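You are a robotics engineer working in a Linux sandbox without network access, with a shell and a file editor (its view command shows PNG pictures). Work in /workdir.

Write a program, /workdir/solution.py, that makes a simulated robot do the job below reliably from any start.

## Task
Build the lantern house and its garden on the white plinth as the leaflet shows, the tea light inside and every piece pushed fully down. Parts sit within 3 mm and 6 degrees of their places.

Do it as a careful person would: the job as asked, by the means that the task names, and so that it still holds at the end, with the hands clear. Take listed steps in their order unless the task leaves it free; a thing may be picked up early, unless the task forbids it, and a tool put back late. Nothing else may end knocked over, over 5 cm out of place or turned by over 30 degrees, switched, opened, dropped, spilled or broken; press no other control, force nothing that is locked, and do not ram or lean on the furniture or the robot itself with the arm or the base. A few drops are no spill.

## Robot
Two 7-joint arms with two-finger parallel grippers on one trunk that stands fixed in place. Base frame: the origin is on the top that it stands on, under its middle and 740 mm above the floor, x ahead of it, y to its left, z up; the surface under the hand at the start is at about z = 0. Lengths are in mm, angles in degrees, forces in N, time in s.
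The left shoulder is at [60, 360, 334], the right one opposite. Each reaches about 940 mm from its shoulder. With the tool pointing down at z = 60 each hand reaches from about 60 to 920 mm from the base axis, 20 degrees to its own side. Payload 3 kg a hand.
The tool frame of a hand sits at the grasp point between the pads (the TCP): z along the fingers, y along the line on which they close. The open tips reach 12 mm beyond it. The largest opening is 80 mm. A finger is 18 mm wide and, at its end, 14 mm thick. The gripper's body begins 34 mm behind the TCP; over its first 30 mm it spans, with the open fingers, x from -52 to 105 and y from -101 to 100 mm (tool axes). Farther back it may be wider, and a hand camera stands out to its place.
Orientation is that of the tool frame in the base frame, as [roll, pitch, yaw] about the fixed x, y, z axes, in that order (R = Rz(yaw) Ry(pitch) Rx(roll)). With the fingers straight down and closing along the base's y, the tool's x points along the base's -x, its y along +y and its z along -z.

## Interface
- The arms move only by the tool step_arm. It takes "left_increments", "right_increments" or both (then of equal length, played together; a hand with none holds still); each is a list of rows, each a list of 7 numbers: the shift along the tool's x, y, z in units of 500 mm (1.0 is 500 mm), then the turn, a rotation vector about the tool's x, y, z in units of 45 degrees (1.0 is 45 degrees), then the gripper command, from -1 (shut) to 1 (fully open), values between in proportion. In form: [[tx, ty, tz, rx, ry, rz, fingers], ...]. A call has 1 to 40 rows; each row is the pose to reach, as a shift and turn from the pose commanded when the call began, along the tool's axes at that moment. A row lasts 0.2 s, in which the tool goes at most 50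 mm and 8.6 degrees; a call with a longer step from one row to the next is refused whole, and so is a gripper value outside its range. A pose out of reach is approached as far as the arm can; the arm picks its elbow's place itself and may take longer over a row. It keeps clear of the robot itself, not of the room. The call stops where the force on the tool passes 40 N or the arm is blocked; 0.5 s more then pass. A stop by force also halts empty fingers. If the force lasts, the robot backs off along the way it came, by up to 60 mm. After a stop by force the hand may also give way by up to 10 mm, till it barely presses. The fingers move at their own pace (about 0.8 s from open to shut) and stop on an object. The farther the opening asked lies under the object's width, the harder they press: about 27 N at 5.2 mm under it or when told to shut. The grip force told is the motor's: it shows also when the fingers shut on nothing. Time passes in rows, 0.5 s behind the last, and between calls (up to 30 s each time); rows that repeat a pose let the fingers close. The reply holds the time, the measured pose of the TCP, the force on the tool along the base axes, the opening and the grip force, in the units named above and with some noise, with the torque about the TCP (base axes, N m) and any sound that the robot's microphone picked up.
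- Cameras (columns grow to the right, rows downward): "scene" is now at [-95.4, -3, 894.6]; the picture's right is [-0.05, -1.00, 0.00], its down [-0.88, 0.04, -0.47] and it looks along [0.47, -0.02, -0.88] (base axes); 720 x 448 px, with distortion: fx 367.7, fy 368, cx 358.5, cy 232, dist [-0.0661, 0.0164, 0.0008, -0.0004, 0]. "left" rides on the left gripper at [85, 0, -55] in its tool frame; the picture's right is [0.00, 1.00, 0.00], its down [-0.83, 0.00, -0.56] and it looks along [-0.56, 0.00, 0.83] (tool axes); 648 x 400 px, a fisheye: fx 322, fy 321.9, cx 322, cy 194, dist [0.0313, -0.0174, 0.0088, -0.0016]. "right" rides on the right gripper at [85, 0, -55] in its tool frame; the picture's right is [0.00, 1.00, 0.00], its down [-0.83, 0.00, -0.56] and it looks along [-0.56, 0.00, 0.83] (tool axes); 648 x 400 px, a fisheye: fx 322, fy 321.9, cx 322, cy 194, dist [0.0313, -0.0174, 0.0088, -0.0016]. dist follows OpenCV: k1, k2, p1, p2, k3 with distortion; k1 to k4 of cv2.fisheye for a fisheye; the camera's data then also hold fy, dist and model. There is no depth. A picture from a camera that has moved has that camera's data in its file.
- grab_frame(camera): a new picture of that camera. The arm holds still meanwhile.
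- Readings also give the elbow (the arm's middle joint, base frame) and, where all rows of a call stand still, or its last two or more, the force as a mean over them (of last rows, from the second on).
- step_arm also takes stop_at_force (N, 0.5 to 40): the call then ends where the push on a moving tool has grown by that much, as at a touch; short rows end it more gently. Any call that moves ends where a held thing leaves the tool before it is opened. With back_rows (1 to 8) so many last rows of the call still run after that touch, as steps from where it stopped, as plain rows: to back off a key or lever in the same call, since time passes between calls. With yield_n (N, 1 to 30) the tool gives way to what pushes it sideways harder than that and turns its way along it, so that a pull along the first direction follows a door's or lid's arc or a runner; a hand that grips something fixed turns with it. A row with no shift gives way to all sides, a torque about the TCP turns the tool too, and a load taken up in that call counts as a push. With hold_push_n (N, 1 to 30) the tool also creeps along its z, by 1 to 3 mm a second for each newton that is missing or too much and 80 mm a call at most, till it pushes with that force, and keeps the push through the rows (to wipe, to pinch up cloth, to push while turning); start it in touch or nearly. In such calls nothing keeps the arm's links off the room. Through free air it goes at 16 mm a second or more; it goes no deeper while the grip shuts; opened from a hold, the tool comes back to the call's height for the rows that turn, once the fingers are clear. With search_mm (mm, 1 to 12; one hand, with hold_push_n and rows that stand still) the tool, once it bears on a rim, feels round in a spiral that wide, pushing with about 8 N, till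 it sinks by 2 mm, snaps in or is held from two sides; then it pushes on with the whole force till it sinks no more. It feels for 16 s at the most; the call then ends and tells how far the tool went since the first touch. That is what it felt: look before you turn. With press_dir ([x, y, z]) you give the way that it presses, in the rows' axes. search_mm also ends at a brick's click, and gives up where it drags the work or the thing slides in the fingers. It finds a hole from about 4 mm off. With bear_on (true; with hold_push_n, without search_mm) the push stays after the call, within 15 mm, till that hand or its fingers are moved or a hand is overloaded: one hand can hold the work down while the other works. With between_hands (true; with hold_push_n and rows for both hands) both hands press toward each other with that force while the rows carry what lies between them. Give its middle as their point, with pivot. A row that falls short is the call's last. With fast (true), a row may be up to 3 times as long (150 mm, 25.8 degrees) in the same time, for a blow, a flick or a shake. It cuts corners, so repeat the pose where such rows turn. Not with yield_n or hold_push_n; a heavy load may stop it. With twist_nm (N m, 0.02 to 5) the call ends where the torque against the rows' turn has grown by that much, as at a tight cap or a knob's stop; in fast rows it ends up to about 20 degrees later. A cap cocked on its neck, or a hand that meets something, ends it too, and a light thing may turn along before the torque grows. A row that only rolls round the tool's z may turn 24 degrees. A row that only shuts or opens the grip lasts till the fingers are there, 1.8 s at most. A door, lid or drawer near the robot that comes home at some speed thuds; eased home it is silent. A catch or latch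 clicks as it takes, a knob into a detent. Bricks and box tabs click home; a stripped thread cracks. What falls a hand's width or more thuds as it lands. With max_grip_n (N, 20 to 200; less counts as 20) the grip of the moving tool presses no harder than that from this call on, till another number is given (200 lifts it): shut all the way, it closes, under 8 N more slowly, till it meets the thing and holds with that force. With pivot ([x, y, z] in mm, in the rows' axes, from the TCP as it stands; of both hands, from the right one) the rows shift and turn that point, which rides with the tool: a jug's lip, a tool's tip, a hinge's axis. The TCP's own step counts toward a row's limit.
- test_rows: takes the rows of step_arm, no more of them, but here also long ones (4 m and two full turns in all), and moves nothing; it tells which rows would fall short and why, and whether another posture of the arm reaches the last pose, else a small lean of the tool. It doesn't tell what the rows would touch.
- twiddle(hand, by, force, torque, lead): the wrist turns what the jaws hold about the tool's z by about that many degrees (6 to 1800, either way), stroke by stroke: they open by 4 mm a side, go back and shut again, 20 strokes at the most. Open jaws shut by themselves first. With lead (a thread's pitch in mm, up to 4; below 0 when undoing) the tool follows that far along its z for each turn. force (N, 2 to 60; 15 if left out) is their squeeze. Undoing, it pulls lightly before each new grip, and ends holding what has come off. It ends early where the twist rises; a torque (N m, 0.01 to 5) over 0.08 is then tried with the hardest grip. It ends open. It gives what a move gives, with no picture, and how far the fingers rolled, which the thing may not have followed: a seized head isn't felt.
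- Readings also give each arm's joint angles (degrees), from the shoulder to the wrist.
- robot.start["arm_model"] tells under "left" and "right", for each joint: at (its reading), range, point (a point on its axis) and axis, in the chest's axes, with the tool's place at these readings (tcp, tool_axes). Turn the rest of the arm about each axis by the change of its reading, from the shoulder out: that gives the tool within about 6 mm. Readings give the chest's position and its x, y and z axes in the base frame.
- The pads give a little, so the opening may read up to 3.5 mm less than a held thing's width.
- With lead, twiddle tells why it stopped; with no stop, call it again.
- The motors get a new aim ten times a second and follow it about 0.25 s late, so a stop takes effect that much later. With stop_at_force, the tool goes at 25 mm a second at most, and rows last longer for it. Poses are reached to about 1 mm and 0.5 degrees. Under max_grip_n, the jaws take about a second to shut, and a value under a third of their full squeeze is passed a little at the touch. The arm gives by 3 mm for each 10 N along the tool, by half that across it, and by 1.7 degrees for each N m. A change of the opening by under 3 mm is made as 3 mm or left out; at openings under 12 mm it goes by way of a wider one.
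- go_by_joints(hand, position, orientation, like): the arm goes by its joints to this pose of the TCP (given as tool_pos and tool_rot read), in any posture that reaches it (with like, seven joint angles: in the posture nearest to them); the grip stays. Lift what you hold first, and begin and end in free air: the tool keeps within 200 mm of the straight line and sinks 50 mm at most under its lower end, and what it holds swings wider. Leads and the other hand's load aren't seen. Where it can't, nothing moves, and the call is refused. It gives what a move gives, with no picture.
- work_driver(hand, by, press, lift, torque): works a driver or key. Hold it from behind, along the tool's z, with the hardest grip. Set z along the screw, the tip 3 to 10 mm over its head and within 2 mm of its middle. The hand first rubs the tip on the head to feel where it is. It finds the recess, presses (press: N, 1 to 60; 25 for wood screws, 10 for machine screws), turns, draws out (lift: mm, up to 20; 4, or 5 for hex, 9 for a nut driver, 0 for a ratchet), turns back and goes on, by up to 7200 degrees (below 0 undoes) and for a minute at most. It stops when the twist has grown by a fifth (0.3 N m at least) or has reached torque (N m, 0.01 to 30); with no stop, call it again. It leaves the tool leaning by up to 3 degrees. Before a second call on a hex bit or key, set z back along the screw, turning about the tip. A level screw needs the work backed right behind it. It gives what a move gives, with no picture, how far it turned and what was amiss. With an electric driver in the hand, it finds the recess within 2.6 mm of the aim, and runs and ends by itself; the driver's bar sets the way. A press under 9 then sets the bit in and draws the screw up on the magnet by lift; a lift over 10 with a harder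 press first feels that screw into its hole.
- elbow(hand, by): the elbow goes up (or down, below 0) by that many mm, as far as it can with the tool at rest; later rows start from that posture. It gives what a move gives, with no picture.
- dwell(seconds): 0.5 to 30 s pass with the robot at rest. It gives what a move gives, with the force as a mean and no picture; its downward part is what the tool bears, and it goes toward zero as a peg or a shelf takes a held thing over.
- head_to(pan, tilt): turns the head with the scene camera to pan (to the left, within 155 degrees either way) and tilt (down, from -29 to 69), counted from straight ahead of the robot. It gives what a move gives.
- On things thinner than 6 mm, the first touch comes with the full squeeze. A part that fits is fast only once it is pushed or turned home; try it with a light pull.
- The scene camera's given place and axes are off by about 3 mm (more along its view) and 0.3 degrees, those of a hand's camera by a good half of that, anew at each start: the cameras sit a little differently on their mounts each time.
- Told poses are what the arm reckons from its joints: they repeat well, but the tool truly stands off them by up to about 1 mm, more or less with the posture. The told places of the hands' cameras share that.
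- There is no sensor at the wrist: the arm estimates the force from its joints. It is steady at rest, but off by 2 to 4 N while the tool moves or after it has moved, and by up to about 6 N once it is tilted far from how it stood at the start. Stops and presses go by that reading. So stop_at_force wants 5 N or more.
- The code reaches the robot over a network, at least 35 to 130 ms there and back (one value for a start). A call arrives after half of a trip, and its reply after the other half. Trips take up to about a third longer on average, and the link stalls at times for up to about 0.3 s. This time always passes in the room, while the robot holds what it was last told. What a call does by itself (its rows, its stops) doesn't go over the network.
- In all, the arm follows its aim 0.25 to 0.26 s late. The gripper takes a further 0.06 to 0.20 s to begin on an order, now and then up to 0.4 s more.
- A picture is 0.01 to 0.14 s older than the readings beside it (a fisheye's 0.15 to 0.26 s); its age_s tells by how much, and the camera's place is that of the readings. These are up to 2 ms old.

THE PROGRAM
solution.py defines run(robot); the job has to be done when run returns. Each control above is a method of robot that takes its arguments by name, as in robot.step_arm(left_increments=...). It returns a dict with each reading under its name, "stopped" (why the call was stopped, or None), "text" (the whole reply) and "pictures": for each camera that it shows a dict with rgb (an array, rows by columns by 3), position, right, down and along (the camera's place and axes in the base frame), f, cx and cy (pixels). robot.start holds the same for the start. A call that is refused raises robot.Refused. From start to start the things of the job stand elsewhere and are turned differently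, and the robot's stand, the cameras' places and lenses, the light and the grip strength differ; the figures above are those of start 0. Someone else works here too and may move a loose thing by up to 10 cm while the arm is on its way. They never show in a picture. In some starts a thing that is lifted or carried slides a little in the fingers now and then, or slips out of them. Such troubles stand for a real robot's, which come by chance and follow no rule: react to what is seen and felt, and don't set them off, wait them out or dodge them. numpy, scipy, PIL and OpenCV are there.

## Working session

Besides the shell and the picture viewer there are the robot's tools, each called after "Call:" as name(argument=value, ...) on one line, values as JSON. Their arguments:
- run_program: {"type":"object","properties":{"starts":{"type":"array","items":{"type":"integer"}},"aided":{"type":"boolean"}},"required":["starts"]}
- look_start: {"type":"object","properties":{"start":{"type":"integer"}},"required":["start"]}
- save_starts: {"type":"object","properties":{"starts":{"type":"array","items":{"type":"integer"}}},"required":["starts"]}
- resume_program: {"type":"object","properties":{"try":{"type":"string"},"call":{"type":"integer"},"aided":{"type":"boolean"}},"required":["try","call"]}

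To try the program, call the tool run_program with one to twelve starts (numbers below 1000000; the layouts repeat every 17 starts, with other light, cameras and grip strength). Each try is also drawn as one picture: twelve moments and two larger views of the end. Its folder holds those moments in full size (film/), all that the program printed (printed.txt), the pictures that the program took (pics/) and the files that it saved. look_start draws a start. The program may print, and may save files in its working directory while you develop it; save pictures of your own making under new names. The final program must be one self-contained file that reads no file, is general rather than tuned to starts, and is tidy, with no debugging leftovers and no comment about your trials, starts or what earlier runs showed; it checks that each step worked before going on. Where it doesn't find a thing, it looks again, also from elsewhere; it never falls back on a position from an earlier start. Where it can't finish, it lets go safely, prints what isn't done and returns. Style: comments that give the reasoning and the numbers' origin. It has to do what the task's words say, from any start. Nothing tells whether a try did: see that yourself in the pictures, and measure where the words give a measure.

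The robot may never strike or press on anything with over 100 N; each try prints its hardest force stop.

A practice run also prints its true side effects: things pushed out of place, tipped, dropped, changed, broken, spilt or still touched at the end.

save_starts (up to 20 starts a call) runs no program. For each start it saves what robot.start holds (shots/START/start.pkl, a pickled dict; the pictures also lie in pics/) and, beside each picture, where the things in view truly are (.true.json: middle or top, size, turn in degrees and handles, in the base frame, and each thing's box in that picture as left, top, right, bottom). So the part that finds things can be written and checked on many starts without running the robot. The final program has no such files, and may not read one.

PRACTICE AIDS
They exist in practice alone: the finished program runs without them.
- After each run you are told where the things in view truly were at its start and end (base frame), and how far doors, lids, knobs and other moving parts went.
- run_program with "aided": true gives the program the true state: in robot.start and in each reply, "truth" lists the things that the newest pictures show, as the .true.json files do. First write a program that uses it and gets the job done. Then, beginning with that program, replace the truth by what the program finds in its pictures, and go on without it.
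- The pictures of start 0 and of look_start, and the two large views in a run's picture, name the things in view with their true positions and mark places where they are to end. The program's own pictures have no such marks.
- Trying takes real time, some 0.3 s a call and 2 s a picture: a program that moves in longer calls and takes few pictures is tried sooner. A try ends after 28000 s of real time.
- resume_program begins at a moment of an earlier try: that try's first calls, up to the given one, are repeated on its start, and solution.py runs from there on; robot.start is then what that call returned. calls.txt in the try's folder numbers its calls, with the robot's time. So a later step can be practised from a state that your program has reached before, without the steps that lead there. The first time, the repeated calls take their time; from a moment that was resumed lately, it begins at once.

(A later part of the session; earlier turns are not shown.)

View /workdir/pics/m1.png

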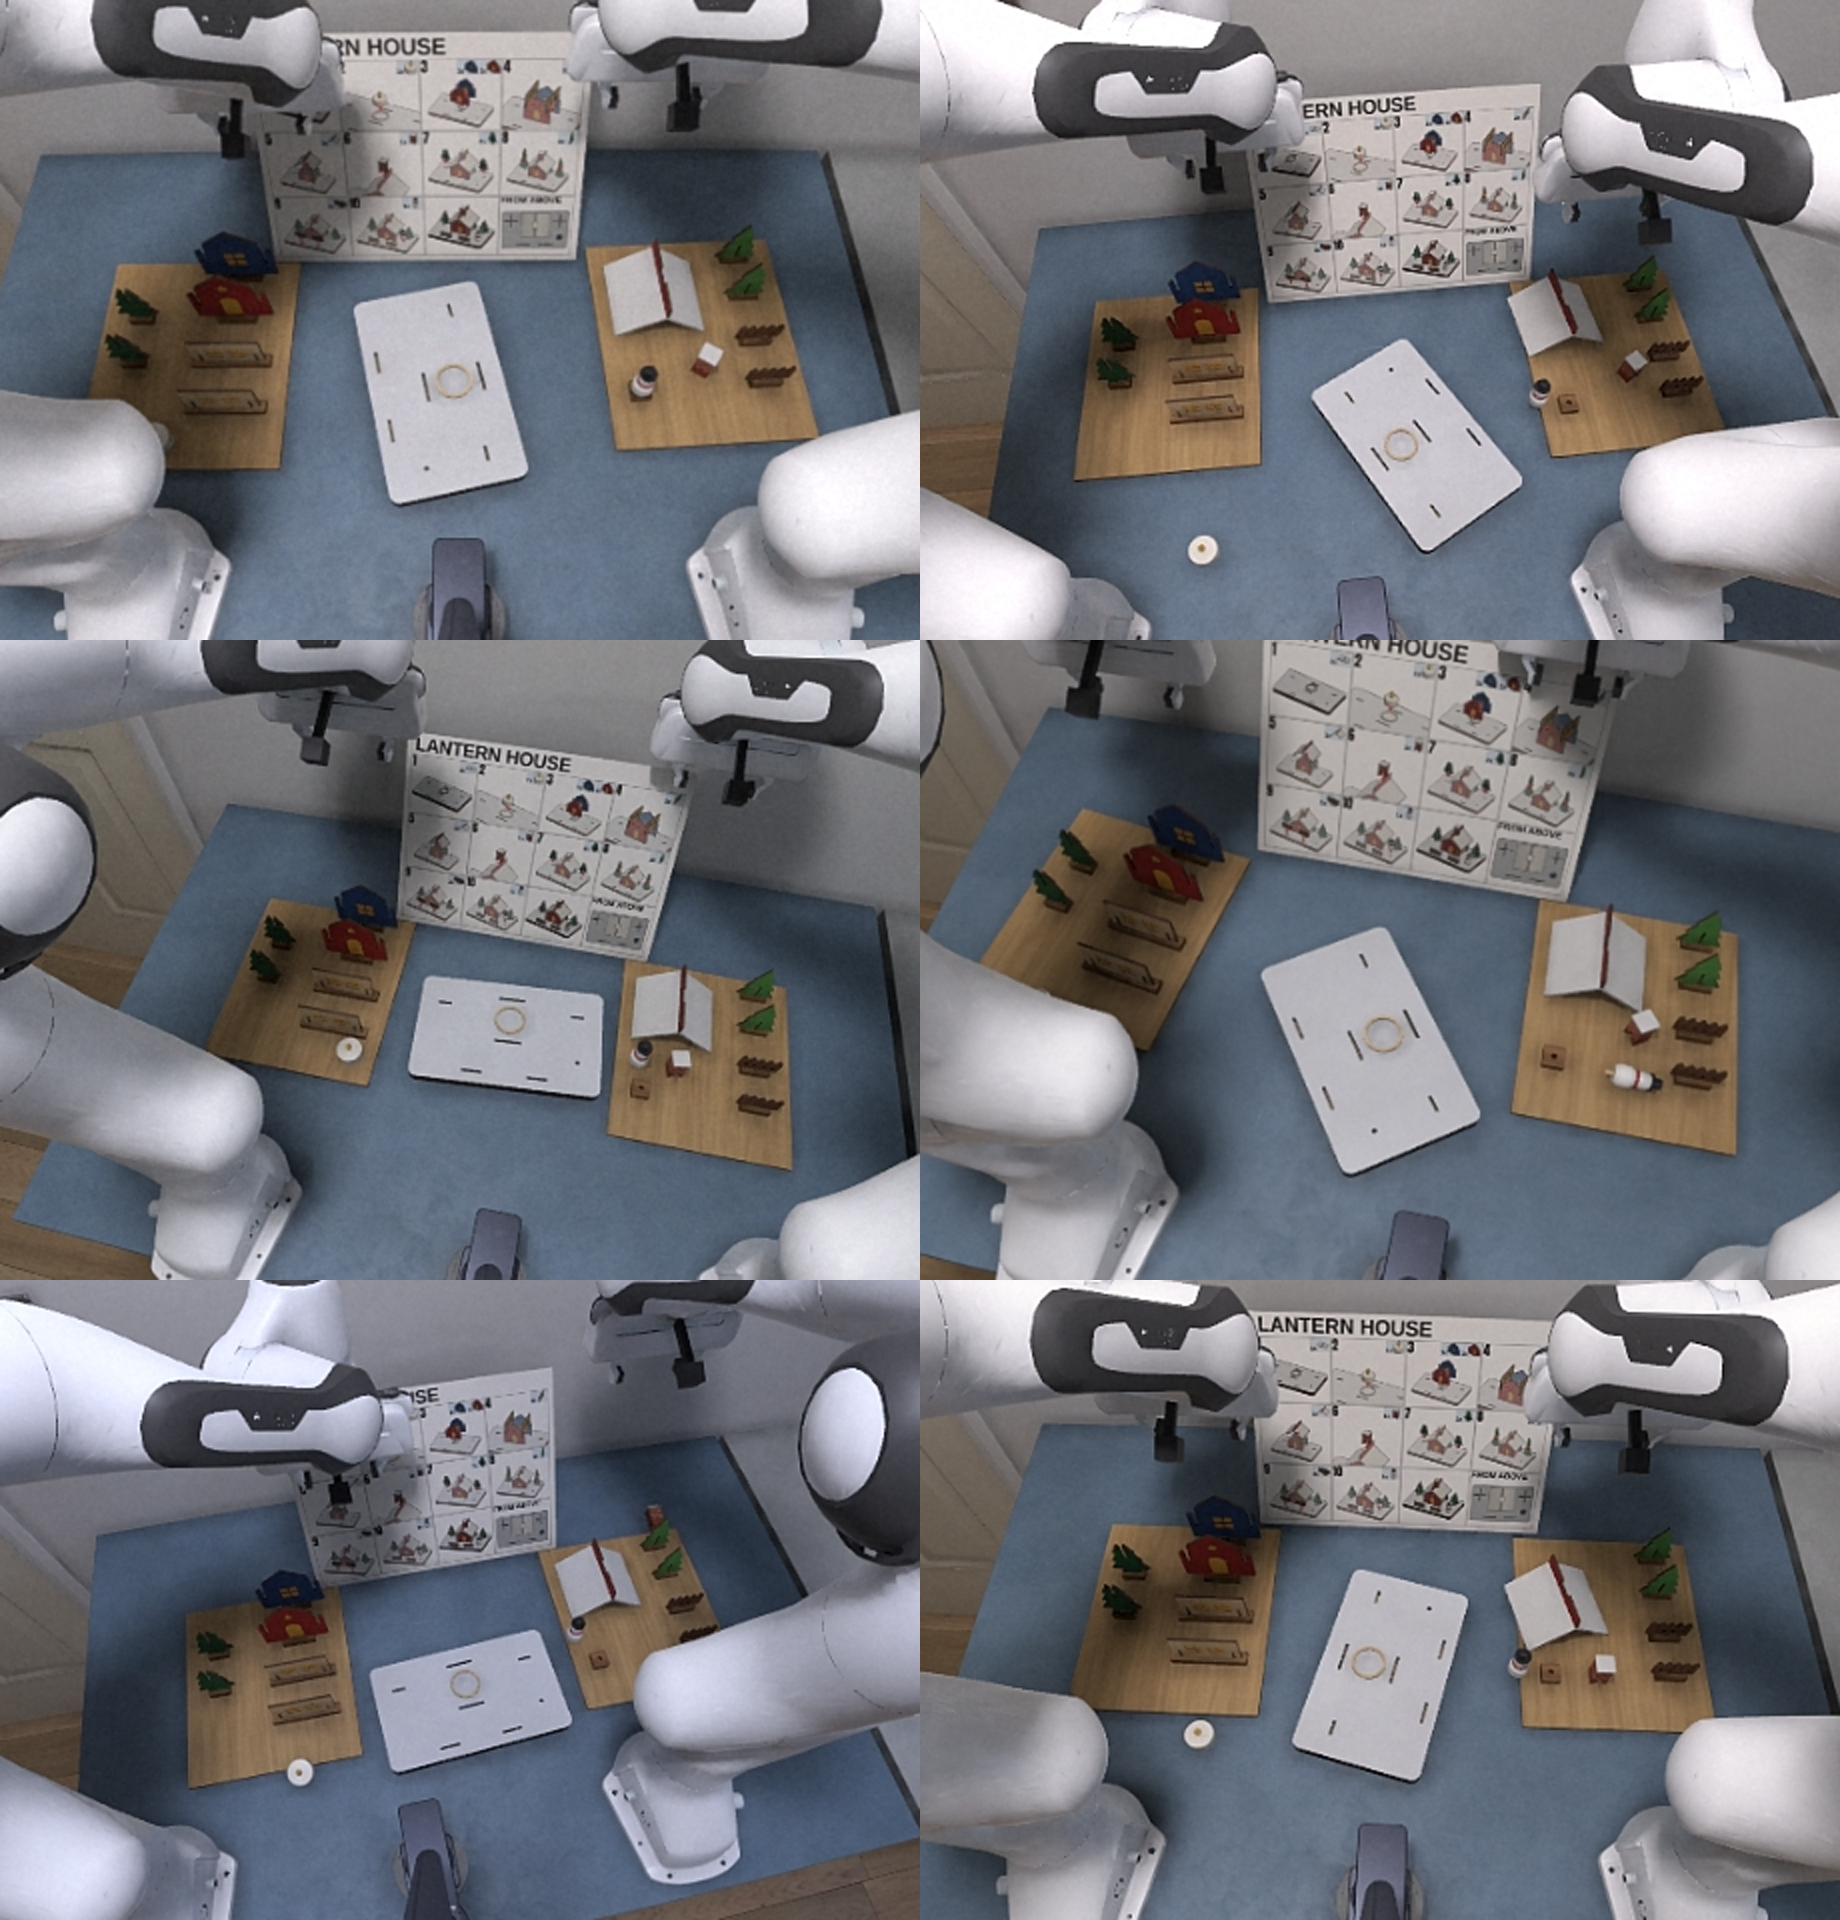

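View /workdir/pics/m2.png

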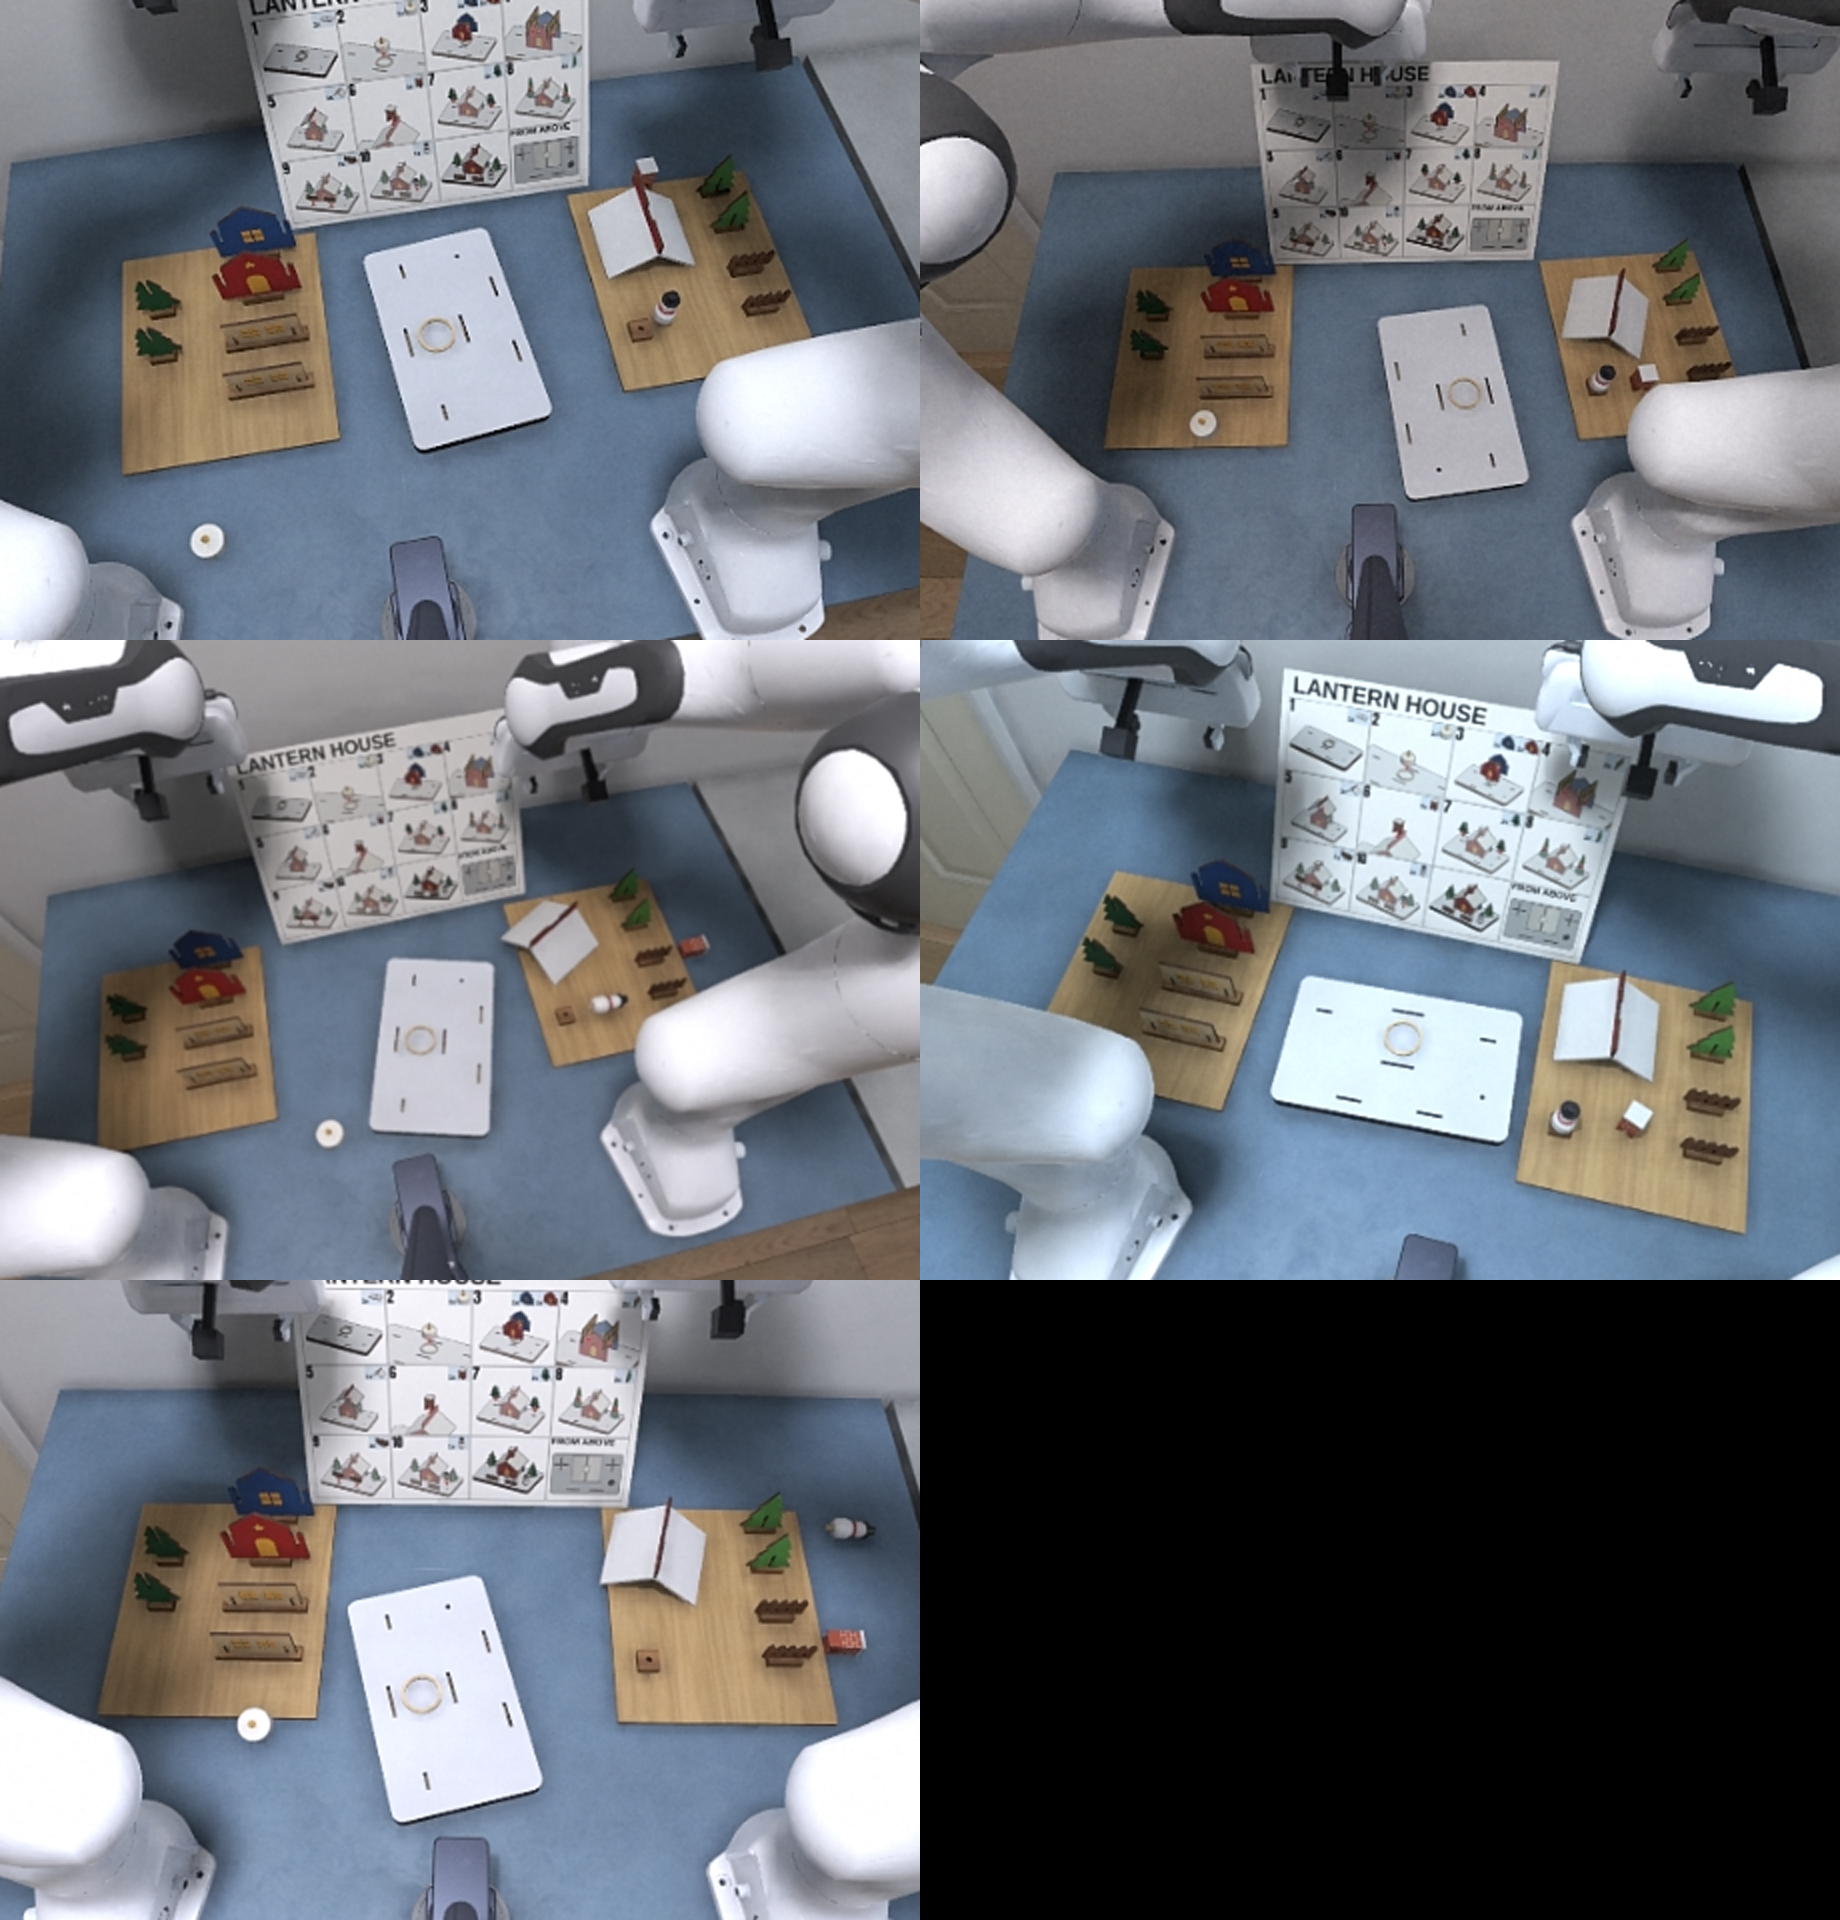

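```bash
mkdir -p /workdir/dev && cd /workdir && cat > dev/base0.py <<'EOF'
import numpy as np, cv2, pickle, time
from scipy.spatial.transform import Rotation as Rot

DOWN = np.diag([-1.0, 1.0, -1.0])
def rz(a): return Rot.from_euler('z', a, degrees=True).as_matrix()
def ry(a): return Rot.from_euler('y', a, degrees=True).as_matrix()
def rx(a): return Rot.from_euler('x', a, degrees=True).as_matrix()
CAM_P = np.array([85., 0, -55]); CAM_A = np.array([-0.5636, 0, 0.826])

class Arm:
    def __init__(s, robot, name):
        s.r, s.n = robot, name
        s.take(robot.start)
        s.cp, s.cR = s.p.copy(), s.R.copy()
        s.g = 80. if s.w > 75 else s.w
    def take(s, rep):
        n = s.n
        s.p = np.array(rep[n + '_tool_pos'], float)
        s.R = Rot.from_euler('xyz', rep[n + '_tool_rot'], degrees=True).as_matrix()
        s.f = np.array(rep[n + '_contact_force']); s.w = rep[n + '_width']; s.q = rep[n + '_joint angles']
        s.tq = np.array(rep[n + '_wrist_torque']); s.ff = rep[n+'_finger_force']
        s.rep = rep
    def rows(s, poses, **kw):
        rows = [[*(s.cR.T @ (p - s.cp) / 500), *(Rot.from_matrix(s.cR.T @ R).as_rotvec(degrees=True) / 45), g / 40 - 1] for p, R, g in poses]
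        rep = s.r.step_arm(**{s.n + '_increments': [[float(v) for v in r] for r in rows]}, **kw)
        s.take(rep)
        s.cp, s.cR, s.g = poses[-1]
        if rep['stopped'] or 'hold_push_n' in kw: s.cp, s.cR = s.p.copy(), s.R.copy()
        return rep
    def move(s, p=None, R=None, g=None, step=40, turn=8, hold=0, **kw):
        p = s.cp if p is None else np.array(p, float); R = s.cR if R is None else R; g = s.g if g is None else g
        rv = Rot.from_matrix(s.cR.T @ R).as_rotvec()
        n = int(max(1, np.ceil(np.linalg.norm(p - s.cp) / step), np.ceil(np.degrees(np.linalg.norm(rv)) / turn)))
        poses = [(s.cp + (p - s.cp) * i / n, s.cR @ Rot.from_rotvec(rv * i / n).as_matrix(), g) for i in range(1, n + 1)]
        poses += [poses[-1]] * hold
        for i in range(0, len(poses), 40):
            rep = s.rows(poses[i:i + 40], **kw)
            if rep['stopped']:
                print('STOP', rep['stopped']); break
        return rep
    def show(s, tag=''):
        print(tag, s.n, 't', s.rep['time'], 'p', s.p, 'err', (s.p - s.cp).round(2), Rot.from_matrix(s.R @ s.cR.T).as_rotvec(degrees=True).round(2), 'f', s.f, 'tq', s.tq, 'w', s.w, s.ff, 'q', s.q)
    def snap(s, tag, cam=None):
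        cam = cam or s.n
        rep = s.r.grab_frame(camera=cam)
        s.take(rep)
        pickle.dump(rep, open(tag + '.pkl', 'wb'))
        return rep
    def view(s, target, dist, yaw, pitch):
        R = rz(yaw) @ ry(-pitch) @ DOWN
        return np.array(target) - R @ CAM_A * dist - R @ CAM_P, R
EOF
cat > dev/e1.py <<'EOF'
def run(robot):
    L, R = Arm(robot, 'left'), Arm(robot, 'right')
    print(robot.start.get('truth'))
    rep = L.move([400, 400, 330], DOWN); L.show()
    print(rep['text']); print(rep.keys(), rep['pictures'].keys())
    R.move([380, -100, 330], DOWN); R.show()
    k = 0
    for (x, z) in [(635, 190), (598, 120), (560, 50)]:
        for y in ([-100, 0, 95, 190] if k % 8 == 0 else [190, 95, 0, -100]):
            p, M = R.view([x, y, z], 150, 0, 28)
            R.move(p, M, hold=1); R.show(); R.snap(f'leaf{k}'); k += 1
    R.move([380, -100, 300], DOWN)
EOF
cat dev/base0.py dev/e1.py > solution.py
```

```text
(no output)
```

Call:
run_program(starts=[0], aided=true)

```text
start 0: the program crashed; ended at 6 s after 4 calls; force stops 0; side effects: none; picture: runs/002_start0/film.png
truly, at the start (base frame, mm): house plinth middle [409.0, 40.0, 11.0], turned -89.0 degrees; battery tea light middle [175.0, 249.0, 19.0], turned 171.0 degrees; door gable middle [440.0, 295.0, 62.0], turned -90.0 degrees; window gable middle [505.0, 295.0, 62.0], turned -90.0 degrees; side wall middle [310.0, 295.0, 36.0], turned -90.0 degrees; dark fir half middle [375.0, 425.0, 47.0], turned -90.0 degrees; pale fir half middle [440.0, -335.0, 48.0], turned -90.0 degrees; picket fence middle [310.0, -335.0, 28.0], turned -90.0 degrees; side wall middle [375.0, 295.0, 36.0], turned -90.0 degrees; dark fir half middle [440.0, 425.0, 47.0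], turned -90.0 degrees; pale fir half middle [500.0, -335.0, 48.0], turned -90.0 degrees; picket fence middle [370.0, -335.0, 28.0], turned -90.0 degrees; house roof middle [429.0, -200.0, 41.0], turned 50.0 degrees; brick chimney middle [314.0, -252.0, 30.0], turned -168.0 degrees; wooden snowman middle [317.0, -137.0, 42.0], turned 46.0 degrees; house leaflet middle [630.0, 45.0, 133.0], turned -90.0 degrees
truly, at the end (base frame, mm): house plinth middle [409.0, 40.0, 11.0], turned -89.0 degrees; battery tea light middle [175.0, 249.0, 19.0], turned 171.0 degrees; door gable middle [440.0, 295.0, 62.0], turned -90.0 degrees; window gable middle [505.0, 295.0, 62.0], turned -90.0 degrees; side wall middle [310.0, 295.0, 36.0], turned -90.0 degrees; dark fir half middle [375.0, 425.0, 47.0], turned -90.0 degrees; pale fir half middle [440.0, -335.0, 48.0], turned -90.0 degrees; picket fence middle [310.0, -335.0, 28.0], turned -90.0 degrees; side wall middle [375.0, 295.0, 36.0], turned -90.0 degrees; dark fir half middle [440.0, 425.0, 47.0], turned -90.0 degrees; pale fir half middle [500.0, -335.0, 48.0], turned -90.0 degrees; picket fence middle [370.0, -335.0, 28.0], turned -90.0 degrees; house roof middle [429.0, -200.0, 41.0], turned 50.0 degrees; brick chimney middle [314.0, -252.0, 30.0], turned -168.0 degrees; wooden snowman middle [317.0, -137.0, 42.0], turned 46.0 degrees; house leaflet middle [630.0, 45.0, 133.0], turned -90.0 degrees
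420.0, 193.0, 265.0], 'yaw': -90.0, 'tilt': 0, 'foot_top_z': [0.0, 265.0]}]
 left t 2.4 p [401.1 399.9 330.8] err [ 1.1 -0.1  0.8] [ 0.  -0.1  0.1] f [-1.1  0.8 -0.1] tq [ 0.06  0.03 -0.1 ] w 80.0 0.1 q [-3.7, -37.2, -2.7, 153.7, -1.8, 63.4, -5.0]
time: 2.4
left_tool_pos: [401.1, 399.9, 330.8]
left_tool_rot: [180.0, 0.1, -179.9]
left_contact_force: [-1.1, 0.8, -0.1]
left_wrist_torque: [0.06, 0.03, -0.1]
left_width: 80.0
left_finger_force: 0.1
left_joint angles: [-3.7, -37.2, -2.7, 153.7, -1.8, 63.4, -5.0]
left_elbow: [-65.2, 356.1, 636.0]
right_tool_pos: [520.8, -122.0, 294.5]
right_tool_rot: [180.0, 0.1, -180.0]
right_contact_force: [-0.4, -0.1, -0.7]
right_wrist_torque: [-0.04, -0.04, -0.09]
right_width: 80.0
right_finger_force: 0.0
right_joint angles: [-8.9, -3.2, 35.8, 127.5, 2.3, 55.1, 25.6]
right_elbow: [116.1, -320.3, 653.0]
left joints allow a turn about the tool's z of: [260.0, -180.0]
chest position: [-0.1, 0.1, 334.0]
chest axes: [[1.0, 0.0, 0.0], [0.0, 1.0, 0.0], [0.0, 0.0, 1.0]]
head pan, tilt: [-2.6, 61.7]
dict_keys(['stopped', 'text', 'time', 'left_tool_pos', 'left_tool_rot', 'left_contact_force', 'left_wrist_torque', 'left_width', 'left_finger_force', 'left_joint angles', 'left_elbow', 'right_tool_pos', 'right_tool_rot', 'right_contact_force', 'right_wrist_torque', 'right_width', 'right_finger_force', 'right_joint angles', 'right_elbow', "left joints allow a turn about the tool's z of", 'chest position', 'chest axes', 'head pan, tilt', 'truth', 'pictures']) dict_keys([])
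 right t 3.8 p [ 380.1 -100.9  330. ] err [ 0.1 -0.9  0. ] [ 0.1 -0.3  0. ] f [ 1.9 -0.5 -0.5] tq [0.06 0.17 0.03] w 80.0 0.1 q [1.5, -28.8, 34.7, 142.9, 17.9, 62.3, 24.4]
 right t 5.8 p [ 603.5 -100.1  250.7] err [ 0.44 -0.1  -0.35] [-0.18  0.2   0.11] f [-0.5  0.  -1.5] tq [-0.15 -0.09  0.14] w 80.0 0.0 q [-15.3, 10.2, 40.8, 128.4, -46.3, 24.6, 62.9]
Traceback (most recent call last):
  File "solution.py", line 62, in run
    R.move(p, M, hold=1); R.show(); R.snap(f'leaf{k}'); k += 1
                                    ~~~~~~^^^^^^^^^^^^
  File "solution.py", line 46, in snap
    s.take(rep)
    ~~~~~~^^^^^
  File "solution.py", line 18, in take
    s.p = np.array(rep[n + '_tool_pos'], float)
                   ~~~^^^^^^^^^^^^^^^^^
KeyError: 'right_tool_pos'
```

```bash
cd /workdir && python3 - <<'EOF'
s=open('dev/base0.py').read()
s=s.replace("""        s.take(rep)
        pickle.dump(rep,""","""        rep['last'] = s.rep
        pickle.dump(rep,""")
open('dev/base0.py','w').write(s)
s=open('dev/e1.py').read()
s=s.replace("    print(robot.start.get('truth'))\n","").replace("    print(rep['text']); print(rep.keys(), rep['pictures'].keys())\n","").replace("R.show(); R.snap","R.snap")
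open('dev/e1.py','w').write(s)
EOF
cat dev/base0.py dev/e1.py > solution.py
```

```text
(no output)
```

Call:
run_program(starts=[0], aided=true)

```text
start 0: the program ran to its end; ended at 25 s after 27 calls; force stops 0; side effects: none; picture: runs/003_start0/film.png
truly, at the start (base frame, mm): house plinth middle [409.0, 40.0, 11.0], turned -89.0 degrees; battery tea light middle [175.0, 249.0, 19.0], turned 171.0 degrees; door gable middle [440.0, 295.0, 62.0], turned -90.0 degrees; window gable middle [505.0, 295.0, 62.0], turned -90.0 degrees; side wall middle [310.0, 295.0, 36.0], turned -90.0 degrees; dark fir half middle [375.0, 425.0, 47.0], turned -90.0 degrees; pale fir half middle [440.0, -335.0, 48.0], turned -90.0 degrees; picket fence middle [310.0, -335.0, 28.0], turned -90.0 degrees; side wall middle [375.0, 295.0, 36.0], turned -90.0 degrees; dark fir half middle [440.0, 425.0, 47.0], turned -90.0 degrees; pale fir half middle [500.0, -335.0, 48.0], turned -90.0 degrees; picket fence middle [370.0, -335.0, 28.0], turned -90.0 degrees; house roof middle [429.0, -200.0, 41.0], turned 50.0 degrees; brick chimney middle [314.0, -252.0, 30.0], turned -168.0 degrees; wooden snowman middle [317.0, -137.0, 42.0], turned 46.0 degrees; house leaflet middle [630.0, 45.0, 133.0], turned -90.0 degrees
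truly, at the end (base frame, mm): house plinth middle [409.0, 40.0, 11.0], turned -89.0 degrees; battery tea light middle [175.0, 249.0, 19.0], turned 171.0 degrees; door gable middle [440.0, 295.0, 62.0], turned -90.0 degrees; window gable middle [505.0, 295.0, 62.0], turned -90.0 degrees; side wall middle [310.0, 295.0, 36.0], turned -90.0 degrees; dark fir half middle [375.0, 425.0, 47.0], turned -90.0 degrees; pale fir half middle [440.0, -335.0, 48.0], turned -90.0 degrees; picket fence middle [310.0, -335.0, 28.0], turned -90.0 degrees; side wall middle [375.0, 295.0, 36.0], turned -90.0 degrees; dark fir half middle [440.0, 425.0, 47.0], turned -90.0 degrees; pale fir half middle [500.0, -335.0, 48.0], turned -90.0 degrees; picket fence middle [370.0, -335.0, 28.0], turned -90.0 degrees; house roof middle [429.0, -200.0, 41.0], turned 50.0 degrees; brick chimney middle [314.0, -252.0, 30.0], turned -168.0 degrees; wooden snowman middle [317.0, -137.0, 42.0], turned 46.0 degrees; parts board middle [380.0, 350.0, 10.0], turned -90.0 degrees
 left t 1.6 p [399.9 399.8 329.7] err [-0.1 -0.2 -0.3] [-0.1 -0.3  0.1] f [-1.2 -0.1  0. ] tq [ 0.14 -0.1  -0.33] w 80.0 0.0 q [-3.7, -37.6, -2.8, 154.1, -1.8, 63.1, -5.0]
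 right t 3.0 p [ 379.5 -100.6  329.6] err [-0.5 -0.6 -0.4] [ 0.1 -0.3  0. ] f [-0.1 -1.2 -1.6] tq [ 0.06 -0.21  0.07] w 80.0 0.0 q [1.7, -28.9, 34.7, 143.1, 18.0, 62.3, 24.4]
```

```bash
cd /workdir; ls runs runs/003*/ runs/003*/pics; cat runs/003*/calls.txt | head
```

```text
runs:
002_start0
003_start0

runs/003_start0/:
calls.txt
film
film.png
leaf0.pkl
leaf1.pkl
leaf10.pkl
leaf11.pkl
leaf2.pkl
leaf3.pkl
leaf4.pkl
leaf5.pkl
leaf6.pkl
leaf7.pkl
leaf8.pkl
leaf9.pkl
pics
printed.txt
solution.py

runs/003_start0/pics:
000_left.json
000_left.png
000_right.json
000_right.png
000_scene.json
000_scene.png
005_right.json
005_right.png
007_right.json
007_right.png
009_right.json
009_right.png
011_right.json
011_right.png
014_right.json
014_right.png
016_right.json
016_right.png
018_right.json
018_right.png
020_right.json
020_right.png
023_right.json
023_right.png
025_right.json
025_right.png
027_right.json
027_right.png
029_right.json
029_right.png
1 1.6 s step_arm
2 3.0 s step_arm
3 5.0 s step_arm
4 5.2 s grab_frame
5 6.6 s step_arm
6 6.7 s grab_frame
7 8.2 s step_arm
8 8.3 s grab_frame
9 9.7 s step_arm
10 9.8 s grab_frame
```

```bash
cd /workdir; cat > dev/vis.py <<'EOF'
import numpy as np, cv2, pickle, json, glob
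def load(f):
    if f.endswith('.pkl'):
        r = pickle.load(open(f,'rb')); return list(r['pictures'].values())[0]
    c = json.load(open(f[:-4]+'.json')); c = {k:(np.array(v) if isinstance(v,list) else v) for k,v in c.items()}
    c['rgb'] = cv2.imread(f)[...,::-1].copy(); return c
def project(c, P):
    P = np.asarray(P, float); d = P - c['position']
    x, y, z = d @ c['right'], d @ c['down'], d @ c['along']
    k = c['dist']
    if c['model'] == 'fisheye':
        r = np.hypot(x, y) + 1e-9; t = np.arctan2(r, z); t2 = t*t
        s = t*(1+t2*(k[0]+t2*(k[1]+t2*(k[2]+t2*k[3]))))/r
        u, v = x*s, y*s
    else:
        a, b = x/z, y/z; r2 = a*a+b*b; s = 1+r2*(k[0]+r2*(k[1]+r2*k[4]))
        u = a*s+2*k[2]*a*b+k[3]*(r2+2*a*a); v = b*s+k[2]*(r2+2*b*b)+2*k[3]*a*b
    return np.stack([c['f']*u+c['cx'], c['fy']*v+c['cy']], -1)
def rect(c, o, ex, ey, xr, yr, res, grid=0, gain=1.0):
    xs = np.arange(xr[0], xr[1], 1/res); ys = np.arange(yr[1], yr[0], -1/res)
    P = np.array(o,float) + xs[None,:,None]*np.array(ex,float) + ys[:,None,None]*np.array(ey,float)
    uv = project(c, P).astype(np.float32)
    im = cv2.remap(c['rgb'], uv[...,0], uv[...,1], cv2.INTER_CUBIC)[...,::-1].copy()
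    if gain != 1: im = (255*(im/255.)**(1/gain)).astype(np.uint8)
    if grid:
        ov = im.copy()
        for x in range(int(np.ceil(xr[0]/grid))*grid, int(xr[1]), grid):
            u = int(round((x-xr[0])*res)); cv2.line(ov,(u,0),(u,im.shape[0]),(255,255,0),1)
        for y in range(int(np.ceil(yr[0]/grid))*grid, int(yr[1]), grid):
            v = int(round((yr[1]-y)*res)); cv2.line(ov,(0,v),(im.shape[1],v),(255,255,0),1)
        im = cv2.addWeighted(im,0.75,ov,0.25,0)
        for x in range(int(np.ceil(xr[0]/grid))*grid, int(xr[1]), grid):
            cv2.putText(im,str(x),(int((x-xr[0])*res)+1,12),0,0.38,(0,255,255),1)
        for y in range(int(np.ceil(yr[0]/grid))*grid, int(yr[1]), grid):
            cv2.putText(im,str(y),(0,int((yr[1]-y)*res)-1),0,0.38,(0,255,255),1)
    return im
def tile(ims, n):
    h = max(i.shape[0] for i in ims); w = max(i.shape[1] for i in ims)
    ims = [cv2.copyMakeBorder(i,0,h-i.shape[0],0,w-i.shape[1],0) for i in ims]
    while len(ims)%n: ims.append(ims[0]*0)
    return np.vstack([np.hstack(ims[i:i+n]) for i in range(0,len(ims),n)])
EOF
python3 - <<'EOF'
import sys; sys.path.insert(0,'dev')
from vis import *
a=np.radians(55); ey=np.array([np.cos(a),0,np.sin(a)])
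ims=[]
order=[3,2,1,0,4,5,6,7,11,10,9,8]
for i,k in enumerate(order):
    c=load(f'runs/003_start0/leaf{k}.pkl')
    cx=-150+100*(i%4); cy=235-92*(i//4)
    ims.append(rect(c,[533.5,45,0],[0,-1,0],ey,(cx-60,cx+60),(cy-55,cy+55),4,gain=1.3))
cv2.imwrite('pics/a.png',tile(ims,4))
EOF
```

```text
(no output)
```

View /workdir/pics/a.png

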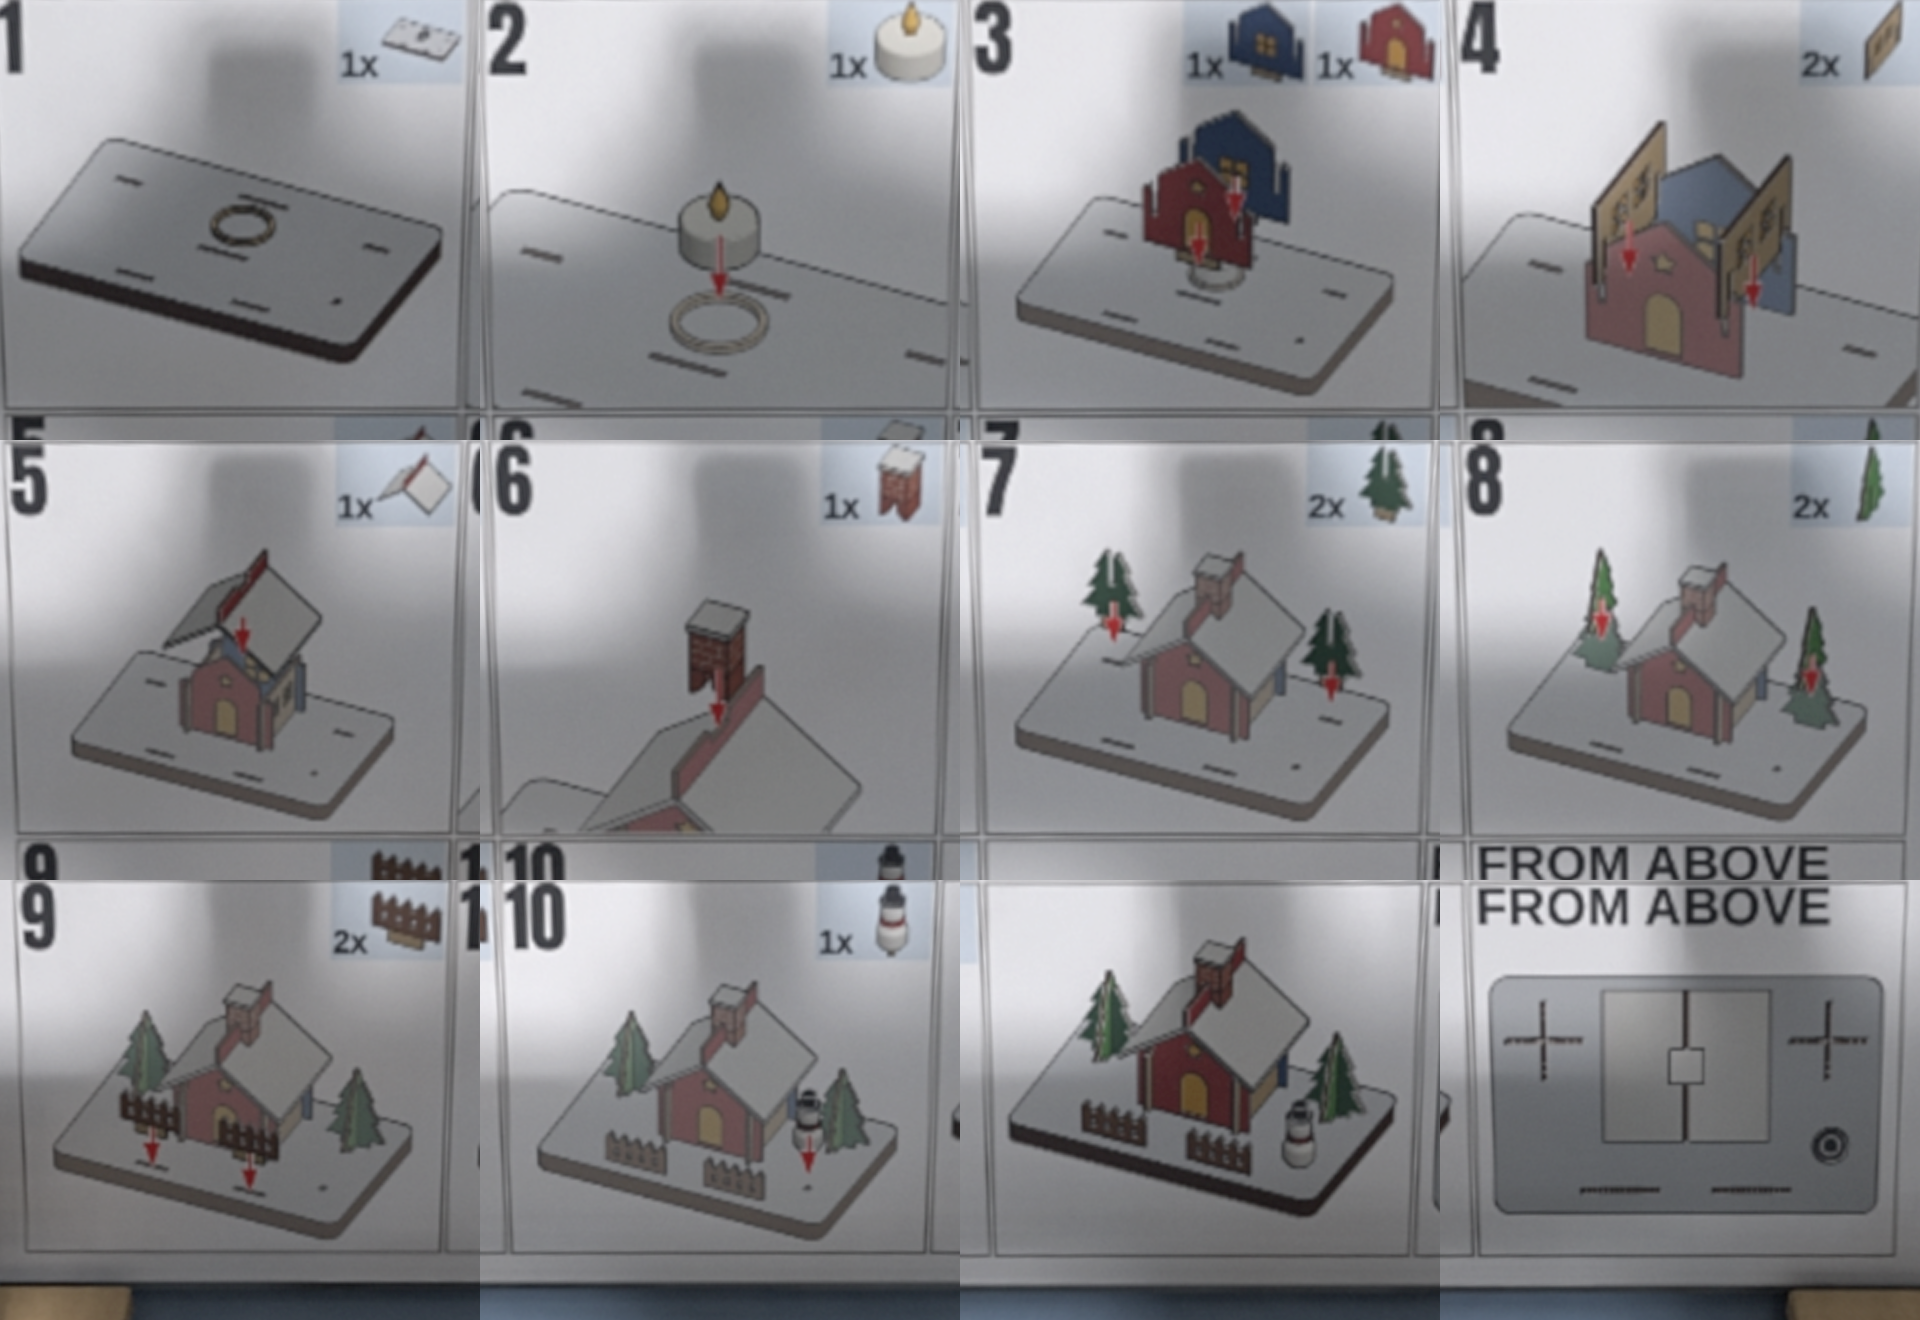

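```bash
cd /workdir && cat > dev/e2.py <<'EOF'
import sys
def run(robot):
    sys.stdout = open('log.txt', 'w')
    L, R = Arm(robot, 'left'), Arm(robot, 'right')
    L.move([420, 280, 320], DOWN); R.move([420, -280, 320], DOWN)
    # plinth
    for k, t in enumerate([[263, 27, 22], [335, 47, 22], [190, 7, 22]]):
        R.move(*R.view(t, 220 if k == 0 else 170, 90, -25), hold=2); R.show(); R.snap(f'pl{k}')
    R.move([400, -300, 250], DOWN)
    for k, (t, yaw, pitch) in enumerate([([334,-464,12], 0, -30), ([334,-464,12], -80, 0), ([500,-505,12], 0, -30), ([500,-505,12], -60, -10)]):
        R.move(*R.view(t, 170, yaw, pitch), hold=2); R.show(); R.snap(f'lie{k}')
    R.move([400, -300, 250], DOWN)
    def show(A, B, name, xy, z, zc, sgn):
        Rg = rz(-90 * sgn) @ DOWN
        A.move([*xy, 220], Rg, g=30); A.move([*xy, z], step=25, hold=1); A.show('at')
        A.move(g=0); A.show('shut')
        A.move([*xy, z + 20], step=4); A.show('lifted'); A.move([*xy, 230]); A.snap(name + '_own')
        A.move([360, 60 * sgn, 270], DOWN, hold=2); A.show(); A.snap(name, B.n)
        A.move([*xy, 230], Rg); A.move([*xy, z + 20], hold=1)
        rep = A.move([*xy, z], step=3, stop_at_force=15); A.show('back'); print([l for l in rep['text'].split('\n') if 'sound' in l or 'hear' in l])
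        A.move(g=30); A.move([*xy, 220])
    R.move(*R.view([360, 60, 240], 190, 90, 35)); R.show()
    show(L, R, 'door', (440, 245), 96, 62, 1)
    show(L, R, 'wall', (310, 245), 52, 36, 1)
    show(L, R, 'dark', (375, 375), 66, 47, 1)
    L.move([400, 300, 300], DOWN)
    R.move([400, -300, 300], DOWN)
    L.move(*L.view([360, -60, 240], 190, -90, 35)); L.show()
    show(R, L, 'pale', (440, -385), 66, 48, -1)
    show(R, L, 'fence', (310, -385), 38, 28, -1)
EOF
cat dev/base0.py dev/e2.py > solution.py
```

```text
(no output)
```

Call:
run_program(starts=[16], aided=true)

```text
start 16: the program ran to its end; ended at 148 s after 87 calls; force stops 1, the hardest at 41 N; side effects: none; picture: runs/004_start16/film.png
truly, at the start (base frame, mm): house plinth middle [263.0, 27.0, 11.0], turned 15.0 degrees; battery tea light middle [215.0, 238.0, 23.0], turned 129.0 degrees; door gable middle [440.0, 245.0, 62.0], turned -90.0 degrees; window gable middle [505.0, 245.0, 62.0], turned -90.0 degrees; side wall middle [310.0, 245.0, 36.0], turned -90.0 degrees; dark fir half middle [375.0, 375.0, 47.0], turned -90.0 degrees; pale fir half middle [440.0, -385.0, 48.0], turned -90.0 degrees; picket fence middle [310.0, -385.0, 28.0], turned -90.0 degrees; side wall middle [375.0, 245.0, 36.0], turned -90.0 degrees; dark fir half middle [440.0, 375.0, 47.0], turned -90.0 degrees; pale fir half middle [500.0, -385.0, 48.0], turned -90.0 degrees; picket fence middle [370.0, -385.0, 28.0], turned -90.0 degrees; house roof middle [449.0, -241.0, 41.0], turned -104.0 degrees; brick chimney middle [334.0, -464.0, 12.0], turned -93.0 degrees; wooden snowman middle [500.0, -505.0, 13.0], turned 180.0 degrees; house leaflet middle [630.0, -5.0, 133.0],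 turned -90.0 degrees
truly, at the end (base frame, mm): house plinth middle [263.0, 27.0, 11.0], turned 15.0 degrees; battery tea light middle [215.0, 238.0, 23.0], turned 129.0 degrees; door gable middle [440.0, 245.0, 62.0], turned -90.0 degrees; window gable middle [505.0, 245.0, 62.0], turned -90.0 degrees; side wall middle [310.0, 245.0, 36.0], turned -90.0 degrees; dark fir half middle [375.0, 375.0, 47.0], turned -90.0 degrees; pale fir half middle [446.0, -383.0, 18.0], turned -116.0 degrees; picket fence middle [310.0, -385.0, 28.0], turned -90.0 degrees; side wall middle [375.0, 245.0, 36.0], turned -90.0 degrees; dark fir half middle [440.0, 375.0, 47.0], turned -90.0 degrees; pale fir half middle [505.0, -384.0, 48.0], turned -90.0 degrees; picket fence middle [370.0, -385.0, 28.0], turned -90.0 degrees; house roof middle [449.0, -241.0, 41.0], turned -104.0 degrees; brick chimney middle [334.0, -464.0, 12.0], turned -93.0 degrees; wooden snowman middle [500.0, -505.0, 13.0], turned 180.0 degrees; house leaflet middle [630.0, -5.0, 133.0], turned -90.0 degrees
```

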